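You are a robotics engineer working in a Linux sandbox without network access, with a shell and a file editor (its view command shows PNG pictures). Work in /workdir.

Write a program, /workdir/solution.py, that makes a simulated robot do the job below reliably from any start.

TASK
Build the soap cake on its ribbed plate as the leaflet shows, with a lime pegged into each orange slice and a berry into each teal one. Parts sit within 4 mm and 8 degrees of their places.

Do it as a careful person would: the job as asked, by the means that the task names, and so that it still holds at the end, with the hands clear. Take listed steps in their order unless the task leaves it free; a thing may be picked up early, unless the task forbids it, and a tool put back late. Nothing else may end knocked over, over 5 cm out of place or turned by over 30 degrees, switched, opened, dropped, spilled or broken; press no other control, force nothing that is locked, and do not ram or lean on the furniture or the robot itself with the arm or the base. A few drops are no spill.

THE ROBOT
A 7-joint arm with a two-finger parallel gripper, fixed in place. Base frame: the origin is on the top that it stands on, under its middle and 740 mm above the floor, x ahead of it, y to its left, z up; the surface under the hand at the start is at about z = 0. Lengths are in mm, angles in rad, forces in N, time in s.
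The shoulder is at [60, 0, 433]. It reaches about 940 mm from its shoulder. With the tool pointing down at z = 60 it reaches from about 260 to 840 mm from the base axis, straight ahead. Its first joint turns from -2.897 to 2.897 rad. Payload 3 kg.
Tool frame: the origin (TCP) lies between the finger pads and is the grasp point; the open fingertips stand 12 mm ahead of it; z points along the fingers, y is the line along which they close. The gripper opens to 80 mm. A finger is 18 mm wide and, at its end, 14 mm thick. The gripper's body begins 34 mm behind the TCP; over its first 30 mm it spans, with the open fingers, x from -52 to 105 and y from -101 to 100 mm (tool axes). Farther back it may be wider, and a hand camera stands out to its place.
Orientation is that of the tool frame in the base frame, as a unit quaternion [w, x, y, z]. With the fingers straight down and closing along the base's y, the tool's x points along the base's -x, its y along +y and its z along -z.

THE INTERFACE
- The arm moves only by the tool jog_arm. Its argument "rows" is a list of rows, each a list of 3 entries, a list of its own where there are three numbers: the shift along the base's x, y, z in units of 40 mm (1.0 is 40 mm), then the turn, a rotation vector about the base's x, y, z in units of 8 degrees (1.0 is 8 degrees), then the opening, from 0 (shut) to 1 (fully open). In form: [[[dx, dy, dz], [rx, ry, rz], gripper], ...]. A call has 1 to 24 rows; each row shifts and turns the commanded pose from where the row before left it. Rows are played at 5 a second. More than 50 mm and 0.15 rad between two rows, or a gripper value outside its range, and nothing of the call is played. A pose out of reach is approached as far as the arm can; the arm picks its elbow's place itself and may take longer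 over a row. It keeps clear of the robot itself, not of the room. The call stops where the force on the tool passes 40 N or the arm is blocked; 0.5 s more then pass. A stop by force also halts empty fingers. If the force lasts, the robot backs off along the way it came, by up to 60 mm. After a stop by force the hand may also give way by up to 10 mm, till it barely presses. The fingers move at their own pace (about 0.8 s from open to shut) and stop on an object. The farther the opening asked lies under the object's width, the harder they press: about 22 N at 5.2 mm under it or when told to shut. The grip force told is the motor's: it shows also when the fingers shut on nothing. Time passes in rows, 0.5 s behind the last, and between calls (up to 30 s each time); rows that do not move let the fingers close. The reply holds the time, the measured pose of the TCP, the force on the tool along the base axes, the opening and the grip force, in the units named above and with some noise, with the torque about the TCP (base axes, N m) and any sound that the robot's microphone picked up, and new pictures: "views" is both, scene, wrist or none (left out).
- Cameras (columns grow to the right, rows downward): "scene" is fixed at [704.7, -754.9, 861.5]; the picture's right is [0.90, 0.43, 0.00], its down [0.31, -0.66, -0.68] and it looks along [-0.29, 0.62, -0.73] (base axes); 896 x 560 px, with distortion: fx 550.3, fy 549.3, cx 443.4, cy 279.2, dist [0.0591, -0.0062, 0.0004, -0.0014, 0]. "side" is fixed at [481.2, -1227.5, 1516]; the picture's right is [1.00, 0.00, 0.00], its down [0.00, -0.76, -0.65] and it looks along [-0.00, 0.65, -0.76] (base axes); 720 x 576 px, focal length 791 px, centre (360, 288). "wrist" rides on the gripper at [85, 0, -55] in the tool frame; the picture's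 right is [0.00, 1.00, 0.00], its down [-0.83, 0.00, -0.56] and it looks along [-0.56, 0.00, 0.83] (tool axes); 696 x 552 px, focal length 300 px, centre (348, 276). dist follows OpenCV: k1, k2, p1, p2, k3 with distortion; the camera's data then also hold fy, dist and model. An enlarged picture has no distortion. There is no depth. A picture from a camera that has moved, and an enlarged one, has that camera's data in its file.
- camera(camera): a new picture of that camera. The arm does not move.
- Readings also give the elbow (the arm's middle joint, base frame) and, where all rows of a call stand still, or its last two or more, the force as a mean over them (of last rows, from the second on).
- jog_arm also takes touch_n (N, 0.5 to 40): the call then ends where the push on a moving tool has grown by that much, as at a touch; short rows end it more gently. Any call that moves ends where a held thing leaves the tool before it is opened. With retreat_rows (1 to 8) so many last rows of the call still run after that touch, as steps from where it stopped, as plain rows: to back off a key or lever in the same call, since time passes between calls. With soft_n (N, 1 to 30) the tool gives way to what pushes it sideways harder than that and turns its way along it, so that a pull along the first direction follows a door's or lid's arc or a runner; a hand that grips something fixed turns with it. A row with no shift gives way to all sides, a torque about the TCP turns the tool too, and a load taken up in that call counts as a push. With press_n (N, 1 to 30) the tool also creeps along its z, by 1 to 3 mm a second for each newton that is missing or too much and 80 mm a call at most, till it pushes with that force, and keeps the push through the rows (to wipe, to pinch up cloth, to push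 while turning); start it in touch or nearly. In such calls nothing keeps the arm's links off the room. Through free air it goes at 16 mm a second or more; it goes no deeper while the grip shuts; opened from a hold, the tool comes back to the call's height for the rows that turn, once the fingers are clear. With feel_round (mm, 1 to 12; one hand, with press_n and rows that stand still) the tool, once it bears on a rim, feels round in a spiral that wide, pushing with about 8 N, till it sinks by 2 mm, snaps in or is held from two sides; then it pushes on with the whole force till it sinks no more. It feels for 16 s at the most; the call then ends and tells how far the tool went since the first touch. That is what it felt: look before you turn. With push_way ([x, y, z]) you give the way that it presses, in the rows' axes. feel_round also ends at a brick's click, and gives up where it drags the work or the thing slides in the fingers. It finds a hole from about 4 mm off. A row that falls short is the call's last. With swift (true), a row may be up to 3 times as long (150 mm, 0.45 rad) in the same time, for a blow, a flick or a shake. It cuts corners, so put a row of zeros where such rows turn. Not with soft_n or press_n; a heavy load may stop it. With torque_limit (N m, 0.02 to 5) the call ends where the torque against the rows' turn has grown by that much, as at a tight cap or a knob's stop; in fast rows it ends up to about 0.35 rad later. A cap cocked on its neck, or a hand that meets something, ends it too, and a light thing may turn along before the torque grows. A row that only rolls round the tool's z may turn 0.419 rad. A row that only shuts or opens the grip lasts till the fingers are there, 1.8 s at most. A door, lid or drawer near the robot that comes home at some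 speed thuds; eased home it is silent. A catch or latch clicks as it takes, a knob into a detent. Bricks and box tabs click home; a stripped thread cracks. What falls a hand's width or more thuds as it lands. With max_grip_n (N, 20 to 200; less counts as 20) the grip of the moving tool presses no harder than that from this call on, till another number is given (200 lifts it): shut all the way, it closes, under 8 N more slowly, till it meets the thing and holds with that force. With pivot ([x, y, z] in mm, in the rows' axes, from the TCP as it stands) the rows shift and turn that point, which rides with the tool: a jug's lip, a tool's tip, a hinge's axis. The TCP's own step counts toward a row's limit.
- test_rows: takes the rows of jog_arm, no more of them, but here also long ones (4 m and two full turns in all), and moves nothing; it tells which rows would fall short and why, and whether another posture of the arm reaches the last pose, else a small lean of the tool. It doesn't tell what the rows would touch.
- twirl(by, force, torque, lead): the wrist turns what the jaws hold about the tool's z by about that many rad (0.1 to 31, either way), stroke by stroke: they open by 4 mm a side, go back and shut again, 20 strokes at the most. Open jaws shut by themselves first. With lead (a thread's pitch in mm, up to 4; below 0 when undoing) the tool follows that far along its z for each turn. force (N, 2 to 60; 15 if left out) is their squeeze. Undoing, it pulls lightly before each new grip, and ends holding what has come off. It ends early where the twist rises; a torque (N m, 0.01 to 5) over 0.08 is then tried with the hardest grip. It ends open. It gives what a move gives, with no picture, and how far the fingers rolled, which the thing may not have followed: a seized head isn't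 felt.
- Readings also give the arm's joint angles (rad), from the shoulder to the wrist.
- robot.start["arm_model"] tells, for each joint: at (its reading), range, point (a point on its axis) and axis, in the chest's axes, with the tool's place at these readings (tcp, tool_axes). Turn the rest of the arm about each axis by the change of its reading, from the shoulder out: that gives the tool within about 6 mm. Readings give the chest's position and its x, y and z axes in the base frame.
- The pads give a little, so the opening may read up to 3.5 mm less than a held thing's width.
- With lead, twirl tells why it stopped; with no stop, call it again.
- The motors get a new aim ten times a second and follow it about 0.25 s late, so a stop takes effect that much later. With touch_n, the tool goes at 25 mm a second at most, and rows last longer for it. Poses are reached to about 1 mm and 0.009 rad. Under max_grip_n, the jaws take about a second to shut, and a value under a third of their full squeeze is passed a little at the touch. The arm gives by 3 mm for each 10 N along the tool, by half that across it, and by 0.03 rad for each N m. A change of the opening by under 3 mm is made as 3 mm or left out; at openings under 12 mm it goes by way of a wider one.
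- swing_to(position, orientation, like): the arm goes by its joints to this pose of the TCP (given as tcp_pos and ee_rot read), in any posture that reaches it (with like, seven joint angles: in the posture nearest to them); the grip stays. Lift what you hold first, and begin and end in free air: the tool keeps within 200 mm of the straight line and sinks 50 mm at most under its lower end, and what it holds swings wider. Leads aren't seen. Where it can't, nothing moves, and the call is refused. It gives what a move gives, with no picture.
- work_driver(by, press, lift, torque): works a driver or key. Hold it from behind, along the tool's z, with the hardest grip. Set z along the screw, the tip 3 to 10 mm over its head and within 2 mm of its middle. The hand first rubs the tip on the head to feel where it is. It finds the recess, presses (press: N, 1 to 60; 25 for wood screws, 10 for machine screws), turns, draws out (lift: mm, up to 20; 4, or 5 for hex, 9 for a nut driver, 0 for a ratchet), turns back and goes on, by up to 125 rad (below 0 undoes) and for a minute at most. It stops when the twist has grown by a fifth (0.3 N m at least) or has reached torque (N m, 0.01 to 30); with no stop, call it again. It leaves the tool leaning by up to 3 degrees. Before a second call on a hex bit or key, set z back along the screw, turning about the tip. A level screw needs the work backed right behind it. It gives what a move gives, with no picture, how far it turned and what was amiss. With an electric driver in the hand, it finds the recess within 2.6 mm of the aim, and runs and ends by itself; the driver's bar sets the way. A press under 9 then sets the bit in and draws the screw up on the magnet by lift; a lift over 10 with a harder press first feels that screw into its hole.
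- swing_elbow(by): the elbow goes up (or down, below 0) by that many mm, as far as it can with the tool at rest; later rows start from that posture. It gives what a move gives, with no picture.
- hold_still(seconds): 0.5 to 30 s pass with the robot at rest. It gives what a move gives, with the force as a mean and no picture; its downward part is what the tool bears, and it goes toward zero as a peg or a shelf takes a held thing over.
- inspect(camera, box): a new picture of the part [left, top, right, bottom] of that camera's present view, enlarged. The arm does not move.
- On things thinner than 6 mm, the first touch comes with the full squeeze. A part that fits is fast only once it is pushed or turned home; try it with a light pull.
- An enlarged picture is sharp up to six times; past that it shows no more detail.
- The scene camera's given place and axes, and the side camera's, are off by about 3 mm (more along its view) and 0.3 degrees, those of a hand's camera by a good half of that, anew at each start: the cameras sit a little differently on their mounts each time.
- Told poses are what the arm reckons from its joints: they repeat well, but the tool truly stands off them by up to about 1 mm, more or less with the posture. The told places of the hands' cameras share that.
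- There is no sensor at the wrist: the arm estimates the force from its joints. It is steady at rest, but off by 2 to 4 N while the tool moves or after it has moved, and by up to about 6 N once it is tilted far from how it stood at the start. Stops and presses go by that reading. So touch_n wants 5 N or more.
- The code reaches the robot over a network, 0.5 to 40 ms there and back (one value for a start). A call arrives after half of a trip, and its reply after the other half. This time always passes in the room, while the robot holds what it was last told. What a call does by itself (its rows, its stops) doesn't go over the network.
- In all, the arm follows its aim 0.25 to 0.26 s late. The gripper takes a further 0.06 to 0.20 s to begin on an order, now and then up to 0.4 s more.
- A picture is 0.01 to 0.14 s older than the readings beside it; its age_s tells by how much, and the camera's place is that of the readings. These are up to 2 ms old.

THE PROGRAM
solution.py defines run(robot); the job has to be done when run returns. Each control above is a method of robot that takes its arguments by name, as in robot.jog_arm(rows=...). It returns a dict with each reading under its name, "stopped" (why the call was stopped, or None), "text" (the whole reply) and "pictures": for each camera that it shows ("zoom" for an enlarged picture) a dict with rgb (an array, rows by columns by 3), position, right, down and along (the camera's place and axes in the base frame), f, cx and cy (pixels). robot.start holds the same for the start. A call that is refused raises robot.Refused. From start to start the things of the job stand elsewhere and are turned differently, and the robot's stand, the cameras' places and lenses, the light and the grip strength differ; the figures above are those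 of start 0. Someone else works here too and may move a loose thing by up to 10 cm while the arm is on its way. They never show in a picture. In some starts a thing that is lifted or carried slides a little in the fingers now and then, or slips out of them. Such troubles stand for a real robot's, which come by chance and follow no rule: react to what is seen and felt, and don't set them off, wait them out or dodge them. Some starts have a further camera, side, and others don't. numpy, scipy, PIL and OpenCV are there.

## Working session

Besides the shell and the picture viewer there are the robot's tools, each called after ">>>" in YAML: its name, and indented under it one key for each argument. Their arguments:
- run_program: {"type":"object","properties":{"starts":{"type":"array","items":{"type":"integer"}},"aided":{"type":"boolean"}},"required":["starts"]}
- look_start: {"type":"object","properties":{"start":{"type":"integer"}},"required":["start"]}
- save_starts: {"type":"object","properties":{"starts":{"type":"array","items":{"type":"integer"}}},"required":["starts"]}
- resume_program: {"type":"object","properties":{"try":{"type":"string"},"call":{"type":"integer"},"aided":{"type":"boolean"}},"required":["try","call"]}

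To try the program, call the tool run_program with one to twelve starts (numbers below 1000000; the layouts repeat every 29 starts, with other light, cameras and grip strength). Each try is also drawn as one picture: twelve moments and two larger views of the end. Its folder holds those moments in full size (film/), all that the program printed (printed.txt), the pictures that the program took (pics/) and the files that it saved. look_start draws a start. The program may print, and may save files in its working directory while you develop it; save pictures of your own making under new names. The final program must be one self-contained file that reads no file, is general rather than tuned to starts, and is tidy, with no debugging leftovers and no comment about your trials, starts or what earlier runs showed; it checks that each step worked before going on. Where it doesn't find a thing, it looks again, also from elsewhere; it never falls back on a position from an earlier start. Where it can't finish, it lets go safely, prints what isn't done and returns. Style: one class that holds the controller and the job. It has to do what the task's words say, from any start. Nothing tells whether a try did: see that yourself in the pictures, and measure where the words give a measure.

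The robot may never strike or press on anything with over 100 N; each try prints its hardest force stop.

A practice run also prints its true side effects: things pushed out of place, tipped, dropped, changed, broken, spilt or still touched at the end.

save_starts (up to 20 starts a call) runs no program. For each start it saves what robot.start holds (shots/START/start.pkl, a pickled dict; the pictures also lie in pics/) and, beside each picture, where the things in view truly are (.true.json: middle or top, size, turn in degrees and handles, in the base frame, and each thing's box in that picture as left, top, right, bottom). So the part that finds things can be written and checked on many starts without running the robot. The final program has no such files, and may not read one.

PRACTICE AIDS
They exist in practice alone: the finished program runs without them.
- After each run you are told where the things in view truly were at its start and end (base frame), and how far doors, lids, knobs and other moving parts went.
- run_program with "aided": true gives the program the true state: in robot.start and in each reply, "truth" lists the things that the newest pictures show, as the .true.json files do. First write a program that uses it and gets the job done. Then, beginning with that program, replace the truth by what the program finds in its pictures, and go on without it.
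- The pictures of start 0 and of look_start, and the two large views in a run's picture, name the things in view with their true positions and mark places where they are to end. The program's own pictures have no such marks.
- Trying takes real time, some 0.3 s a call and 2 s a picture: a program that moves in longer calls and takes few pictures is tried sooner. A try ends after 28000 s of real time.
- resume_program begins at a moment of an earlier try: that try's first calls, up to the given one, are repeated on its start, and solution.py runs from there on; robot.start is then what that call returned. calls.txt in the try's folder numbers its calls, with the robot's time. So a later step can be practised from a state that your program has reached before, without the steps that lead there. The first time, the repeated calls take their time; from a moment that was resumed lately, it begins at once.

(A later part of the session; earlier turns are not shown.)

```bash
cd /workdir; cat src/6_job.py src/9_run.py tmp/dev_run.py
```

```text
    # ------------------------------------------------------------ choosing the next move

    def empty_slots(self):
        empty = [slot for slot in self.slots if not any(sits_in(part, slot) for part in self.parts)]
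        return sorted(empty, key=lambda slot: RECIPE.index(slot.kind))

    def loose_parts(self):
        return [part for part in self.parts if not any(sits_in(part, slot) for slot in self.slots)]

    def maps(self, without=None):
        return Record(low=self.ground(without), high=self.ground(floor=TRAVEL_FLOOR), near=self.joints,
                      failed=self.failed)

    def cake_goals(self, maps, kind, pose):
        """Sets of poses on the cake for a part that is due, each with the drop that is allowed there."""
        empty = self.empty_slots()
        slots = [slot for slot in empty if slot.kind == kind == empty[0].kind and is_vacant(maps.low, slot)]
        drop = 5 if kind in TOPPINGS else 0
        if slots:
            yield np.concatenate([variants(kind, slot.pose) for slot in slots]), drop
        # A lime that can only be held by its tips goes in crosswise and is turned with a second grasp.
        if slots and kind == "lime" and min(length((pose - slot.pose)[:3, 3]) for slot in slots) > 10:
            yield np.concatenate([slot.pose @ turn(Z, steps(24)) for slot in slots]), 8

    def plan_onto_cake(self, part, maps):
        picks = (best_pick(maps, part.kind, part.pose, *goals) for goals in self.cake_goals(maps, part.kind, part.pose))
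        return next(filter(None, picks), None)

    def plan_regrasp(self, part, maps):
        """A pick that lays a part on the mat so that the next grasp can finish it, or at least more upright."""
        kind, spots = part.kind, free_spots(maps.low)
        for rest in RESTS[kind]:
            goals = resting_poses(kind, rest, spots)
            if tilt(rest) < tilt(part.pose) + 15 * DEG and best_pick(maps, kind, part.pose, goals, TABLE_DROP):
                goals = [goal for goal in goals[:16] if self.plan_onto_cake(Record(kind=kind, pose=goal), maps)]
                pick = best_pick(maps, kind, part.pose, np.array(goals), TABLE_DROP)
                if pick:
                    return pick
        lower = table_goals(maps, kind, tilt(part.pose) - 20 * DEG)
        return next(filter(None, (best_pick(maps, kind, part.pose, *goals) for goals in lower)), None)

    def plan_set_aside(self, part, maps):
        """A pick that moves a part, lying as it does, to a free spot."""
        spots = free_spots(maps.low)
        spots = spots[length(spots - part.pose[:3, 3]) > 60]
        goals = resting_poses(part.kind, shift(-part.pose[:3, 3]) @ part.pose, spots)
        picks = (best_pick(maps, part.kind, part.pose, goals, TABLE_DROP, rough) for rough in (False, True))
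        return next(filter(None, picks), None)

    def next_pick(self):
        """The part to take next and how: straight onto the cake, else for a regrasp, else out of another's way."""
        empty, loose = self.empty_slots(), self.loose_parts()
        due = [part for part in loose if part.kind == empty[0].kind]
        # Awkward parts go first, while there is a choice of places.
        due.sort(key=lambda part: (part.pose[2, 3] < 45, -round(tilt(part.pose), 1), -length(part.pose[:2, 3])))
        places = np.array([thing.pose[:3, 3] for thing in due + empty if thing.kind == empty[0].kind])
        nearness = [length(places - part.pose[:3, 3]).min() for part in loose]
        in_the_way = [loose[index] for index in np.argsort(nearness) if 0 < nearness[index] < 110]
        if not any(is_vacant(self.ground(), slot) for slot in empty if slot.kind == empty[0].kind):
            due = [part for part in due if self.plan_onto_cake(part, self.maps(part))]
        for plan, parts in ((self.plan_onto_cake, due), (self.plan_regrasp, due),
                            (self.plan_set_aside, due + in_the_way)):
            for part in parts:
                pick = plan(part, self.maps(part))
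                if pick:
                    return part, pick
        self.failed = []
        raise RuntimeError(f"no grasp for any {empty[0].kind} part")

    # ------------------------------------------------------------ picking and placing

    def fit_closely(self, kind, pose, information, slack):
        """Fits a part to one enlarged view. Returns its pose, the fit's support and the view."""
        view = self.zoom(middle(kind, pose), REACH[kind] + 18)
        return (*fit([view], kind, pose, information, slack), view) if view else (pose, 0.0, None)

    def check_reach(self, tool):
        if "would fall short" in self.robot.test_rows(rows=self.rows_to(tool, 40)[:24])["text"]:
            self.failed.append(tool)
            raise RuntimeError("the arm cannot go straight down here")

    def descend(self, tool, *stages):
        """Goes down to a pose in stages of (height over it, mm a row). Returns how far over it the hand ends."""
        for height, step in stages:
            if not self.glide(shift(Z * height) @ tool, step, touch_n=TOUCH_FORCE):
                break
        return self.tool[2, 3] - tool[2, 3]

    def rise(self, height):
        self.glide(shift(Z * height) @ self.tool, 12)

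    def pick(self, part, plan):
        """Looks at a part from above, takes it and lifts it."""
        self.set_grip(plan.opening)
        self.travel(plan.hover)
        self.rest()
        pose, support, _ = self.fit_closely(part.kind, part.pose, trust([5, 5, 0.3, 0.3, 0.3, 10]), 6.0)
        if support < 0.4:
            self.forget(part)
            self.search(part.pose[:3, 3])
            raise RuntimeError(f"a {part.kind} part is not where it was")
        moved, part.pose = length(middle(part.kind, pose) - middle(part.kind, part.pose)), pose
        tool = pose @ np.linalg.inv(plan.hold)
        if moved > 3 or length(turn_between(tool, plan.tool)) > 8 * DEG and part.kind not in ROUND:
            raise RuntimeError(f"a {part.kind} part has shifted")
        self.check_reach(tool)
        short = self.descend(tool, (35, 5), (6, 3), (0, 1.5))
        if short < 2.5:
            self.set_grip(0)
        self.forget(part)
        width = self.reading["width"]
        if short >= 2.5 or width < EMPTY_WIDTH or abs(width + 1.5 - plan.width) > 4 and not plan.rough:
            self.failed.append(tool)
            self.set_grip(plan.opening)
            self.rise(HOVER)
            self.search(pose[:3, 3])
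            raise RuntimeError(f"the fingers missed a {part.kind} part")
        hold = np.linalg.inv(self.tool) @ pose
        hold[1, 3] = plan.hold[1, 3]
        self.load = Record(kind=part.kind, hold=hold, width=plan.width, rough=plan.rough, tries=0,
                           goals=[(plan.goals, plan.drop + 2)])
        self.rise(HOVER)
        self.check_load()

    def check_load(self):
        """Measures how the load lies in the fingers, or searches for it if it has slipped out."""
        load = self.load
        self.rest()
        if self.reading["width"] < EMPTY_WIDTH:
            self.load = None
            self.set_grip(80)
            self.search(self.tool[:3, 3])
            raise RuntimeError(f"a {load.kind} part slipped out of the fingers")
        if not load.rough:
            pose, support, view = self.fit_closely(load.kind, self.tool @ load.hold,
                                                   trust([1, 1, 0.6, 1, 2, 1], self.tool), 3.0)
            load.hold = np.linalg.inv(view.tool) @ pose

    def deliver(self):
        """Carries the load to where it was picked for or, failing that, to a free spot, and lets go of it there."""
        load, maps = self.load, self.maps()
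        load.tries += 1
        options = chain(load.goals if load.tries < 4 else [], table_goals(maps, load.kind, np.pi))
        plan = next(filter(None, (best_delivery(maps, load.kind, load.hold, load.width, *goals) for goals in options)),
                    None)
        if plan is None:
            raise RuntimeError(f"no place to put a {load.kind} part")
        planned = load.hold
        try:
            self.travel(plan.hover)
        finally:
            self.check_load()
        if distance_between(load.kind, planned, load.hold) > 4:
            raise RuntimeError(f"a {load.kind} part slid in the fingers")
        slot = next((slot for slot in self.slots
                     if slot.kind == load.kind and length((slot.pose - plan.goal)[:3, 3]) < 1), None)
        goal = plan.goal
        if slot and slot.base:
            hole = carry(goal, Z * PEG_LENGTH)
            seen = locate_hole([view for view in [self.zoom(hole, 25)] if view], hole, (1, 1, 0.6))
            goal = goal if seen is None else shift(seen - hole) @ goal
        self.lower(goal, plan.raised, maps.low, NUDGES[load.kind in TOPPINGS] if slot else [(0, 0)])
        self.set_grip(plan.opening)
        self.load = None
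        self.rise(HOVER)
        self.rest()
        if slot:
            self.confirm(slot, goal)
        else:
            self.study([Record(kind=load.kind, place=middle(load.kind, goal), views=[])])

    def lower(self, goal, raised, ground, nudges):
        """Sets the load gently into its seat; where it meets an edge, it is lifted and tried a little aside."""
        load = self.load
        tool = goal @ np.linalg.inv(load.hold)
        entry = max(-headroom(ground, carry(goal, CORNERS[load.kind]), 4), raised)
        axes = goal if load.kind in SLICES else frame(np.cross(tool[:3, 1], Z), tool[:3, 1], Z, (0, 0, 0))
        self.check_reach(shift(Z * raised) @ tool)
        for nudge in nudges:
            aim = shift(axes[:3, :2] @ nudge) @ tool
            stages = [(height, step) for height, step in ((entry + 9, 5), (entry + 3, 2))
                      if height < self.tool[2, 3] - tool[2, 3] + 1]
            short = self.descend(aim, *stages, (raised or -0.7, 1.5))
            if self.reading["width"] < EMPTY_WIDTH:
                self.check_load()
            if short < (9.5 if load.kind in TOPPINGS else raised + 1.6) or nudge is nudges[-1] and short < 5:
                return
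            self.rise(4)
        self.failed.append(tool)
        self.rise(HOVER)
        raise RuntimeError(f"a {load.kind} part does not go into its place")

    # ------------------------------------------------------------ checking the work

    def confirm(self, slot, pose):
        """Looks whether the part that was let go is in its slot; if it is not, searches for it."""
        if slot.kind in HOLES:
            hole = carry(pose, HOLES[slot.kind])
            seen = locate_hole([view for view in [self.zoom(hole, 30)] if view], hole, (3, 3, 0.1))
            pose = None if seen is None else shift(seen - hole) @ pose
        else:
            pose, support, _ = self.fit_closely(slot.kind, pose, trust([1, 1, 1, 2, 2, 10]), 4.0)
            pose = pose if support > 0.4 else None
        if pose is None:
            self.search(slot.pose[:3, 3])
            raise RuntimeError(f"a {slot.kind} part is not in its place")
        self.parts.append(Record(kind=slot.kind, pose=pose))

    def inspect(self):
        """Looks the cake over from three sides, measuring the open holes and the toppings."""
        centre = carry(self.plate, Z * (PLATE_FLOOR + SLICE_HEIGHT))
        views = [self.zoom(centre, 95) for _ in self.tour(centre, 3, 220, (58, 72), 1.0)]
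        for slot in self.slots:
            part = next((part for part in self.parts if sits_in(part, slot)), None)
            if slot.base and part:
                part.pose, support = fit(views, part.kind, part.pose, trust([3, 3, 3, 4, 4, 10]), 4.0)
                if support < 0.35:
                    self.forget(part)
            elif slot.base:
                base = next(part for part in self.parts if sits_in(part, slot.base))
                hole = carry(base.pose, HOLES[base.kind])
                seen = locate_hole(views, hole, (3, 3, 1))
                if seen is not None:
                    base.pose = shift(seen - hole) @ base.pose
                    slot.pose[:3, 3] = seen - Z * PEG_LENGTH

    # ------------------------------------------------------------ the job

    def step(self):
        """Does the one thing that the state of the work calls for. True once the cake is complete."""
        if self.load:
            return self.deliver()
        if not self.slots:
            return self.survey()
        empty = self.empty_slots()
        due = empty[0].kind if empty else None
        lost = [kind for kind in RECIPE if self.missing(kind)]
        if due in ("lime", None) and due not in self.inspected:
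            self.inspected = {due}
            return self.inspect()
        if lost and (self.searches == 0 or due in lost and all(part.kind != due for part in self.loose_parts())):
            places = carry(self.mat, [(0, 0, 0), (280, 0, 0), (-280, 0, 0), (0, 200, 0), (0, -200, 0)])
            self.search(places[self.searches % len(places)])
            if any(self.missing(kind) for kind in lost):
                raise RuntimeError(f"not found yet: {', '.join(filter(self.missing, RECIPE))}")
        elif empty:
            self.inspected.discard(None)
            self.pick(*self.next_pick())
        return not empty

    def build(self):
        setbacks = 0
        for _ in range(MOST_STEPS):
            try:
                if self.step():
                    print("The cake is complete.")
                    return
            except RuntimeError as setback:
                print(f"Setback: {setback}.")
                setbacks += 1
                if setbacks > MOST_SETBACKS:
                    break
        print("Not done:", [slot.kind for slot in self.empty_slots()])



def run(robot):
    CakeBuilder(robot).build()
"""dev wrapper: runs cake.CakeBuilder with a log (log.txt), overlays (dbg/) and state pickles"""
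import sys,os,time,pickle,traceback,builtins,importlib.util
import numpy as np
def make(robot,opts):
    src=open('/workdir/tmp/cake.py').read(); open('cake_used.py','w').write(src)
    import types; cake=types.ModuleType('cake'); exec(compile(src,'cake_used.py','exec'),cake.__dict__); sys.modules['cake']=cake
    g=cake.__dict__; cv2=cake.cv2; R=cake.Record
    np.set_printoptions(precision=1,suppress=True,linewidth=250)
    os.makedirs('dbg',exist_ok=True); LOG=open('log.txt','w'); N=[0]; SET=[]; B=[]
    def log(*a):
        print(f"{B[0].reading['t']:6.0f}",*a,file=LOG,flush=True)
    def pr(*a):
        log('###',*a); SET.append(' '.join(map(str,a)))
    g['print']=pr
    def slim(v): return R(**{**vars(v),'masks':{},'outlines':{},'image':cv2.imencode('.jpg',v.image,[1,97,cv2.IMWRITE_JPEG_SAMPLING_FACTOR,cv2.IMWRITE_JPEG_SAMPLING_FACTOR_444])[1]})
    def save(tag,**d):
        N[0]+=1; pickle.dump(d,open(f'dbg/{N[0]:03d}_{tag}.pkl','wb')); return f'#{N[0]}'
    def desc(T): return f"{T[:3,3].round()} lean {180-np.degrees(cake.tilt(T)):.0f} cam {np.degrees(np.arcsin(np.clip(T[2,0],-1,1))):.0f} sl {np.degrees(np.arcsin(T[2,1])):.0f}"
    def pdesc(k,T): return f"{k} {cake.middle(k,T)} t{np.degrees(cake.tilt(T)):.0f} h{np.degrees(np.arctan2(T[1,0],T[0,0])):.0f}"
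    of,oh,orec=cake.fit,cake.locate_hole,cake.recognise; inner=[0]
    def fit(views,kind,pose,info,slack=6.0):
        r=of(views,kind,pose,info,slack)
        if not inner[0]:
            who=sys._getframe(1).f_code.co_name; who=sys._getframe(2).f_code.co_name if who in('fit_closely','<genexpr>','<listcomp>') else who
            A=views[0].tool[:3,:3] if who=='check_load' else np.eye(3)
            log('  fit',who,kind,save(who,views=[slim(v) for v in views],kind=kind,before=pose,after=r[0],info=info,slack=slack),'d',A.T@(cake.middle(kind,r[0])-cake.middle(kind,pose)),'r',A.T@np.degrees(cake.turn_between(pose,r[0])),f'sup {r[1]:.2f}')
        return r
    def rec(views,kind,place):
        inner[0]+=1
        try: r=orec(views,kind,place)
        finally: inner[0]-=1
        log('  rec',pdesc(kind,r[0]),f'sup {r[1]:.2f} n{len(views)}',save('rec',views=[slim(v) for v in views],kind=kind,place=place,before=r[0],after=r[0])); return r
    def hole(views,place,doubt):
        r=oh(views,place,doubt); log('  hole',sys._getframe(1).f_code.co_name,save('hole',views=[slim(v) for v in views],place=place,found=r),None if r is None else r-place); return r
    g['fit'],g['locate_hole'],g['recognise']=fit,hole,rec
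    class Dev(cake.CakeBuilder):
        def state(s): return dict(plate=s.plate,mat=s.mat,leaflet=s.leaflet,furniture=R(origin=s.furniture.origin,height=cv2.imencode('.png',np.round(s.furniture.height*10).astype(np.uint16))[1],grown={}),parts=s.parts,slots=s.slots,gains=s.gains,correction=s.correction,mount=s.mount,failed=s.failed,joints=s.joints)
        def survey(s):
            super().survey(); log('survey',len(s.parts),'plate',s.plate[:2,3],'corr',s.correction[:3,3],'gains',s.gains)
        def next_pick(s):
            tag=save('state',**s.state()); t=time.time(); part,p=super().next_pick()
            log('PICK',pdesc(part.kind,part.pose),f"cost {p.cost:.1f} {'ROUGH ' if p.rough else ''}w{p.width:.0f}/{p.opening:.0f}",desc(p.tool),'->',p.goals[0][:3,3].round(),f'{time.time()-t:.0f}s',tag,'call',CALLS[0]); return part,p
        def set_grip(s,o):
            super().set_grip(o)
            if o==0: log('  closed',s.reading['width'],s.reading['gripper_force'])
        def descend(s,tool,*st):
            r=super().descend(tool,*st); log('  descend',desc(tool) if sys._getframe(1).f_code.co_name!='pick' else '',f'to {st[-1][0]:.1f} short {r:.1f} err',(s.tool[:2,3]-tool[:2,3]),f"{np.degrees(cake.length(cake.turn_between(tool,s.tool))):.1f}deg F",np.array(s.reading['force']),'STOP' if s.reading['stopped'] else ''); return r
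        def search(s,place):
            log('SEARCH',place.round(),{k:s.missing(k) for k in cake.RECIPE if s.missing(k)}); super().search(place)
        def inspect(s):
            log('INSPECT'); return super().inspect()
        def step(s):
            if opts.get('until') and opts['until'](s): return True
            return super().step()
    CALLS=[0]
    class Rob:
        def __getattr__(s,n):
            a=getattr(robot,n)
            if n in('start','Refused'): return a
            def f(**k):
                CALLS[0]+=1; r=a(**k)
                if r.get('stopped') and not(n=='jog_arm' and k.get('touch_n') and 'touch' in r['stopped']): log('  stopped',n,r['stopped'][:200],r.get('force'))
                if n=='test_rows' and 'would fall short' in r['text']: log('  test_rows',r['text'][:300])
                return r
            return f
    b=Dev(Rob()); B.append(b); return b,cake,log,SET
def run(robot,**opts):
    t0=time.time(); b,cake,log,SET=make(robot,opts)
    try:
        if opts.get('prepare'): opts['prepare'](b,cake,log)
        b.build()
    except Exception:
        log(traceback.format_exc()); print(traceback.format_exc()[-400:])
    print(f"{time.time()-t0:.0f}s",len(SET)-1,'setbacks;',SET[-1][:150] if SET else '')
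```

```bash
cd /workdir; cat src/3_plan.py src/4_grasp.py
```

```text
def blank_ground(centre, level):
    """A flat height map, a cell to the mm, with the robot's stand and column on it."""
    half = 750 if level == 0 else 1000
    ground = Record(origin=np.round(centre[:2]) - half, height=np.full((2 * half,) * 2, level, np.float32), grown={})
    paint(ground, lattice(*STAND))
    paint(ground, lathe([(76, 0), (76, 115), (64, 150), (60, 300)]) + SHOULDER * X)
    return ground


def slab(size, top):
    return lattice((-size[0] / 2, size[0] / 2), (-size[1] / 2, size[1] / 2), (0, top))


def leaflet_pieces(views):
    """The leaflet's plane (positive in front), and pieces that wrap it and bar the wall behind it."""
    points = find_leaflet(views)
    if len(points) < 25:
        raise RuntimeError("the leaflet is not to be seen")
    centre = points.mean(0)
    normal = np.linalg.svd(points - centre, full_matrices=False)[2][2]
    normal = normal * np.sign(normal[2])
    across, front = unit(np.cross(Z, normal)), unit(normal * [1, 1, 0])
    slope = normal[2] / (normal @ front)
    foot = frame(front, across, Z, centre * [1, 1, 0] + front * slope * centre[2])
    low, high = np.percentile((points - centre) @ across, (0.5, 99.5))
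    offsets, contrast = np.arange(high - LEAFLET_HALF + 15, low + LEAFLET_HALF - 15), 0
    for view in views:
        for side in (1, -1):
            edge = lattice([0], offsets + side * LEAFLET_HALF, np.arange(20, 220, 5))
            edge[:, 0] = -slope * edge[:, 2]
            inner, outer = (project(view, carry(foot, edge + Y * side * step))[0] for step in (-4, 4))
            pixels = np.array([inner, outer])
            shown = (in_picture(view, pixels) * sample(uncovered(view), pixels)).min(0)
            contrast -= (np.clip(np.diff(sample(brightness(view), pixels), axis=0)[0], -0.2, 0.2) * shown)
    foot = foot @ shift(Y * offsets[contrast.reshape(len(offsets), -1).sum(1).argmax()] if len(offsets) else 0 * Y)
    back = -slope * LEAFLET_TOP
    sheet = [[x, y, z] for x, z in ((3, 0), (back + 3, LEAFLET_TOP), (back - 30, LEAFLET_TOP), (back - 30, 0))
             for y in (-LEAFLET_HALF - 6, LEAFLET_HALF + 6)]
    wall = lattice((back - 260, back - 60), (-900, 900), (0, 900))
    return np.r_[normal, -normal @ centre], [carry(foot, sheet), carry(foot, wall)]


def in_sight(ground, place, eye):
    """Whether nothing but the thing at a place stands between it and an eye."""
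    return headroom(ground, place + np.arange(45, 250, 3)[:, None] * unit(eye - place), 1) > 8


def worth_a_view(spot, eye, ground):
    way = unit(eye - spot.place)
    return (length(eye - spot.place) < 480 and way[2] > 0.5 and len(spot.views) < 4 and in_sight(ground, spot.place, eye)
            and all(way @ unit(view.camera[:3, 3] - spot.place) < np.cos(14 * DEG) for view in spot.views))


def well_seen(spot):
    ways = np.array([unit(view.camera[:3, 3] - spot.place) for view in spot.views])
    return len(ways) > 2 and (ways @ ways.T).min() < np.cos(30 * DEG)


# ---------------------------------------------------------------- planning

GRIP_FORCE = 25
LEAFLET_HALF, LEAFLET_TOP = 210, 275
TRAVEL_FLOOR, TRAVEL_GAP, TRAVEL_MARGIN = 75.0, 14.0, 12
FINGER_GAP, HOVER, TABLE_DROP = 1.0, 48.0, 3.0
TOUCH_FORCE, EMPTY_WIDTH = 8, 4
MOST_STEPS, MOST_SETBACKS = 160, 25
# Offsets at which a part is tried in its seat: slices and the core, then toppings.
NUDGES = ([(0, 0), (0.8, 1.0), (0.8, -1.0), (-1.0, 0), (0.5, 0)],
          [(0, 0), (2, 0), (-2, 0), (0, 2), (0, -2), (4, 0), (-4, 0)])


def cake_slots(plate):
    """The eighteen places of the cake; a topping's place is the hole of its base."""
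    slots = [Record(kind=SLICES[index % 2], base=None,
                    pose=plate @ turn(Z, angle) @ shift([SLICE_RADIUS, 0, PLATE_FLOOR]))
             for index, angle in enumerate(steps(8))]
    slots.append(Record(kind="core", base=None, pose=plate @ shift(Z * PLATE_FLOOR)))
    topping = {"orange": "lime", "teal": "berry", "core": "cream"}
    return slots + [Record(kind=topping[base.kind], base=base,
                           pose=base.pose @ shift(HOLES[base.kind] - Z * PEG_LENGTH) @ turn(Z, np.pi / 2))
                    for base in slots]


def best_posture(ground, tool, near, stickiness=0.03):
    """An easy posture for a tool pose, like a given one, that keeps the arm off the height map; or None."""
    options = postures(tool)
    order = np.argsort(awkwardness(options) + stickiness * ((options - near) ** 2).sum(1))
    options = options[order[:120:6]]
    if len(options):
        clear = headroom(ground, arm_points(options), TRAVEL_MARGIN) > 8
        if clear.any():
            return options[clear.argmax()]
    return None


def way_is_clear(ground, start, goal, points):
    """Whether a swing keeps hand, load and arm over the height map; its ends may be tighter than its middle."""
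    joints = np.linspace(start, goal, int(np.abs(goal - start).max() / 0.03) + 3)
    room = np.minimum(headroom(ground, carry(arm_frames(joints)[2], points), TRAVEL_MARGIN),
                      headroom(ground, arm_points(joints), TRAVEL_MARGIN) + 10)
    return room.min() > min(4, room[0] - 2, room[-1] - 2)


def find_way(ground, start, goal, points):
    """Postures that lead clear from one to another: straight, or by way of raised ones. None if there are none."""
    def raised(joints, z):
        tool = arm_frames(joints)[2]
        lifted = best_posture(ground, shift(Z * max(z - tool[2, 3], 0)) @ tool, joints, 3.0)
        return joints if lifted is None else lifted

    def homed(joints):
        place = arm_frames(joints)[2][:3, 3] - SHOULDER
        return np.array([np.arctan2(place[1], place[0]), -0.2, 0, 2.4, 0, 0.94, joints[6]])

    def candidates():
        yield [goal]
        for z in (200, 300, 400):
            ends = [raised(start, z), raised(goal, z)]
            yield from ([ends[0], goal], [ends[1], goal], ends + [goal])
        yield [raised(start, 300), homed(start), homed(goal), raised(goal, 300), goal]

    for way in candidates():
        if all(way_is_clear(ground, a, b, points) for a, b in zip([start] + way, way)):
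            return way
    return None


# ---------------------------------------------------------------- planning grasps

def pinches(kind):
    """Lines along which a kind can be pinched: their middle, direction, width and cost."""
    if kind in SLICES:
        lines = [((0, 0), X, 52.7, 0), ((20.7, 0), Y, 59, 1),
                 ((10.3, 4.3), (0.382, 0.924, 0), 54.5, 0.6), ((10.3, -4.3), (0.382, -0.924, 0), 54.5, 0.6)]
        levels = ((24.5, 0), (31, 0.2), (34.5, 0.5), (12, 0.6))
        return [((*place, z), axis, width, cost + extra) for place, axis, width, cost in lines
                for z, extra in levels] + [((4, 0, 20), Z, 39.6, 0.3)]
    if kind == "lime":
        return [((0, 0, 28.5), X, 12.9, 0), ((0, 0, 16), Y, 46.1, 1), ((0, 0, 16), Z, 32.2, 1)]
    heights, width = {"core": ((51.7, 29), 54.3), "berry": ((22.5,), 19.8), "cream": ((19,), 32)}[kind]
    lines = [((0, 0, z), axis, width, 0) for z in heights for axis in ring(1, 0, 20)[:10]]
    return lines + [((0, 0, 16.5), Z, 33, 1.5)] * (kind == "berry")


def grasp_table(kind, entries):
    """From (tool poses in a part's frame, width, costs): the part's poses in the tool frame, widths and costs."""
    tools, widths, costs = (np.concatenate(column) for column in zip(*[
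        (poses, np.full(len(poses), width), costs) for poses, width, costs in entries]))
    holds = np.linalg.inv(np.concatenate([tools, tools @ turn(Z, np.pi)]))
    clear_of_body = (holds[:, 2, :3] @ CORNERS[kind].T).min(1) + holds[:, 2, 3] > -28
    return holds[clear_of_body], np.tile(widths, 2)[clear_of_body], np.tile(costs, 2)[clear_of_body]


def true_grasps(kind):
    """Grasps along a kind's pinch lines, from every side and with various spots of the pads."""
    spots = lattice((-5, -2.5, 0, 2.5, 5), [0], (0, 3.5, 6, 9))
    spots = spots[(spots[:, 2] > 8) | (spots[:, 0] % 5 == 0)]
    turns = (turn(Y, steps(48))[:, None] @ shift(-spots)).reshape(-1, 4, 4)
    for centre, axis, width, cost in pinches(kind):
        axis = unit(np.array(axis))
        along = X if axis[2] else -Z
        yield (frame(np.cross(axis, along), axis, along, centre) @ turns, width,
               np.tile(cost + (length(spots - PAD_MIDDLE) / 7) ** 2, 48))


def rough_grasps(kind, pose):
    """Level pinches of a part as it lies that do not squeeze it out, though it may turn in them."""
    stride, around = int(REACH[kind] / 12) + 2, lattice(np.arange(-13, 14), np.arange(-13, 14), [0]).reshape(27, 27, 3)
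    for axis in ring(1, 0, 36)[:18]:
        axes = np.linalg.inv(pose) @ frame(np.cross(Z, axis), Z, axis, middle(kind, pose))
        sides = [Record(origin=np.full(2, -60), height=np.full((121, 121), -99, np.float32)) for _ in range(2)]
        for piece in SHAPES[kind]:
            for side, mirror in zip(sides, (1, -1)):
                paint(side, carry(np.linalg.inv(axes), piece) * [1, 1, mirror])
        front, back = (side.height.max() for side in sides)
        for tool in turn(Z, np.arange(-60, 61, 7.5) * DEG) @ frame(X, Z, -Y, (0, 0, 0)):
            pad = (np.abs(around @ tool[:3, :3]).max(-1) < 8.6).astype(np.uint8)
            width = sum(cv2.dilate(side.height, pad) for side in sides)
            # How fast the width between the pads falls off round a place tells the wedge that they hold there.
            wedge = (width - cv2.erode(width, cv2.getStructuringElement(cv2.MORPH_ELLIPSE, (5, 5)))) / 4
            cells = stride * np.argwhere((width[::stride, ::stride] > 8) & (wedge[::stride, ::stride] < 1.0))
            places = np.c_[cells - 60, np.full(len(cells), (front - back) / 2)]
            costs = 8 * wedge[tuple(cells.T)] ** 2 + 3 * (length(places[:, :2]) / REACH[kind]) ** 2
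            yield axes @ shift(places) @ tool @ shift(-PAD_MIDDLE), front + back, costs


GRASPS = {kind: grasp_table(kind, true_grasps(kind)) for kind in RECIPE}


def hand_room(ground, tools, opening, margin, stride=1):
    """How far the hand stays over the height map; its body keeps farther off than its fingers."""
    return np.minimum(headroom(ground, carry(tools, finger_points(opening, stride)), margin),
                      headroom(ground, carry(tools, BODY_SKIN[::2 * stride - 1]), margin + 5) - 1)


def lean_cost(tools):
    """Grows as the hand leans, most where one finger or the camera gets low."""
    lean, slant, camera_dip = np.pi - tilt(tools), np.abs(tools[..., 2, 1]), np.maximum(-tools[..., 2, 0], 0)
    cost = (lean / (45 * DEG)) ** 2 + (slant / 0.3) ** 2 + 0.6 * camera_dip
    return np.where((lean < 66 * DEG) & (slant < 0.43), cost, np.inf)


def rough_costs(maps, tools, widths, drop):
    """Quick costs of hand poses, infinite for those that are plainly blocked or out of reach."""
    span = carry(tools, -207 * Z) - SHOULDER
    axial = (span * tools[:, :3, 2]).sum(1)
    stretch = np.hypot(axial, np.sqrt(length(span) ** 2 - axial ** 2) - 88)
    facing = (unit(span * [1, 1, 0]) * tools[:, :3, 0]).sum(1)
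    costs = lean_cost(tools) + (np.maximum(stretch - 675, 0) / 22) ** 2 + 0.05 * (1 + facing)
    costs[stretch > 714] = np.inf
    for failed in maps.failed:
        costs += 2.0 * (length(carry(tools, 40 * np.eye(3)) - carry(failed, 40 * np.eye(3))).max(1) < 18)
    hopeful = np.flatnonzero(np.isfinite(costs))
    widths = np.broadcast_to(widths, costs.shape)[hopeful]
    room = hand_room(maps.low, tools[hopeful], widths + 6, 2, 7)
    costs[hopeful[room < FINGER_GAP - drop]] = np.inf
    return costs


def approach(maps, tool, width, load, drop):
    """How the hand comes straight down to a pose, or to within a drop of it; None if it cannot."""
    options = []
    for cost, margin, gap in ((0, 7, 26), (0.15, 6, 14), (0.5, 4, 10), (1.0, 2, 8)):
        opening = min(width + gap, 80)
        raised = max(FINGER_GAP - hand_room(maps.low, tool, np.array([width, opening]), margin).min(), 0)
        # A slanted pair of fingers needs a wider opening to pass the part.
        needed = 6 + 2 * (12 - load[:, 2].min()) * abs(tool[2, 1] / tool[2, 2])
        if raised <= drop and opening - width >= needed:
            options.append((cost + 0.15 * raised, opening, raised))
    if not options:
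        return None
    cost, opening, raised = min(options)
    tool = shift(Z * raised) @ tool
    joints = best_posture(maps.low, tool, maps.near)
    if joints is None:
        return None
    lift = max(HOVER, TRAVEL_GAP - headroom(maps.high, carry(tool, hand_points(width, load)), TRAVEL_MARGIN))
    hover = best_posture(maps.high, shift(Z * lift) @ tool, joints, 3.0)
    if hover is None or np.abs(hover - joints).max() > 0.7:
        return None
    return Record(tool=tool, opening=opening, raised=raised, hover=hover, cost=cost + 0.5 * awkwardness(joints))


def best_delivery(maps, kind, hold, width, goals, drop):
    """The cheapest approach that brings a held part to one of the goals, or None."""
    tools, load, best = goals @ np.linalg.inv(hold), carry(hold, CORNERS[kind]), None
    costs = rough_costs(maps, tools, width, drop)
    for index in np.argsort(costs)[:min(24, np.isfinite(costs).sum())]:
        if best and costs[index] > best.cost - 0.1:
            break
        option = approach(maps, tools[index], width, load, drop)
        if option and (best is None or option.cost + costs[index] < best.cost):
            best = option
            best.cost, best.goal = option.cost + costs[index], goals[index]
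    return best


def best_pick(maps, kind, pose, goals, drop, rough=False):
    """The cheapest approach to a part with a grasp that can also bring it to one of the goals, or None."""
    if not len(goals):
        return None
    holds, widths, costs = grasp_table(kind, rough_grasps(kind, pose)) if rough else GRASPS[kind]
    tools = pose @ np.linalg.inv(holds)
    later = lean_cost(goals[0] @ np.linalg.inv(holds))
    usable = np.isfinite(later + lean_cost(tools))
    holds, widths, tools, later = holds[usable], widths[usable], tools[usable], later[usable]
    costs = costs[usable] + rough_costs(maps, tools, widths, 0)
    best, patience = None, 400
    for index in np.argsort(costs + later)[:np.isfinite(costs).sum()]:
        patience -= 1 if best is None else 10
        if patience < 0 or best and costs[index] + later[index] > best.cost - 0.3:
            break
        pick = approach(maps, tools[index], widths[index], carry(holds[index], CORNERS[kind]), 0)
        delivery = pick and best_delivery(maps, kind, holds[index], widths[index], goals, drop)
        if delivery and (best is None or costs[index] + pick.cost + delivery.cost < best.cost):
            best = Record(**{**vars(pick), "cost": costs[index] + pick.cost + delivery.cost},
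                          hold=holds[index], width=widths[index], goals=goals, drop=drop, rough=rough)
    return best


def free_spots(ground):
    """A few places on the mat, within easy reach and with the most room round them."""
    level = ground.height[::5, ::5]
    places = ground.origin + 5 * np.moveaxis(np.indices(level.shape), 0, -1)
    flat, room = (5 * cv2.distanceTransform(mask.astype(np.uint8), cv2.DIST_L2, 5)
                  for mask in (level == MAT_TOP, level <= MAT_TOP))
    score = np.minimum(room, 130) - 0.5 * np.maximum(np.abs(length(places - SHOULDER[:2]) - 470) - 100, 0)
    score[flat < 42] = -np.inf
    spots = []
    while len(spots) < 3 and np.isfinite(score.max()):
        spots.append(np.r_[places.reshape(-1, 2)[score.argmax()], MAT_TOP])
        score[length(places - spots[-1][:2]) < 70] = -np.inf
    return np.array(spots).reshape(-1, 3)


def resting_poses(kind, rest, spots):
    """Poses of a part that rests in a given way on one of the spots, with several headings."""
    lying = rest @ shift(-MIDDLE[kind])
    lying = shift(-Z * carry(lying, CORNERS[kind])[:, 2].min()) @ lying
    return (shift(spots)[:, None] @ turn(Z, steps(8)) @ lying).reshape(-1, 4, 4)


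def table_goals(maps, kind, most_tilt):
    """Sets of poses for laying a part on the mat, the most upright first; a lying one may be let go at a lean."""
    spots = free_spots(maps.low)
    rests = [turn(Y, lean * DEG * np.sign(rest[0, 2])) @ rest for rest in RESTS[kind]
             for lean in ((0, 12, 24) if abs(rest[0, 2]) > 0.5 else (0,))]
    for rest in sorted(rests, key=tilt):
        for roll in steps(10 if kind in ROUND and tilt(rest) > 0 else 2 if kind == "lime" else 1):
            if tilt(rest) < most_tilt:
                yield resting_poses(kind, rest @ turn(Z, roll), spots), TABLE_DROP


def variants(kind, pose):
    """The poses in which a part looks the same as in the given one."""
    return pose @ turn(Z, steps(36 if kind in ROUND else 2 if kind == "lime" else 1))


def sits_in(part, slot):
    return (part.kind == slot.kind and length(middle(part.kind, part.pose) - middle(slot.kind, slot.pose)) < 3
            and tilt(part.pose) < 6 * DEG
            and (variants(slot.kind, slot.pose)[:, :3, 0] @ part.pose[:3, 0]).max() > np.cos(6 * DEG))


def is_vacant(ground, slot):
    body = SHAPES[slot.kind][0]
    inner = np.concatenate([body * [share, share, 1] for share in (0.1, 0.35, 0.6, 0.8)])
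    return headroom(ground, carry(slot.pose, inner), 0) > -6
```

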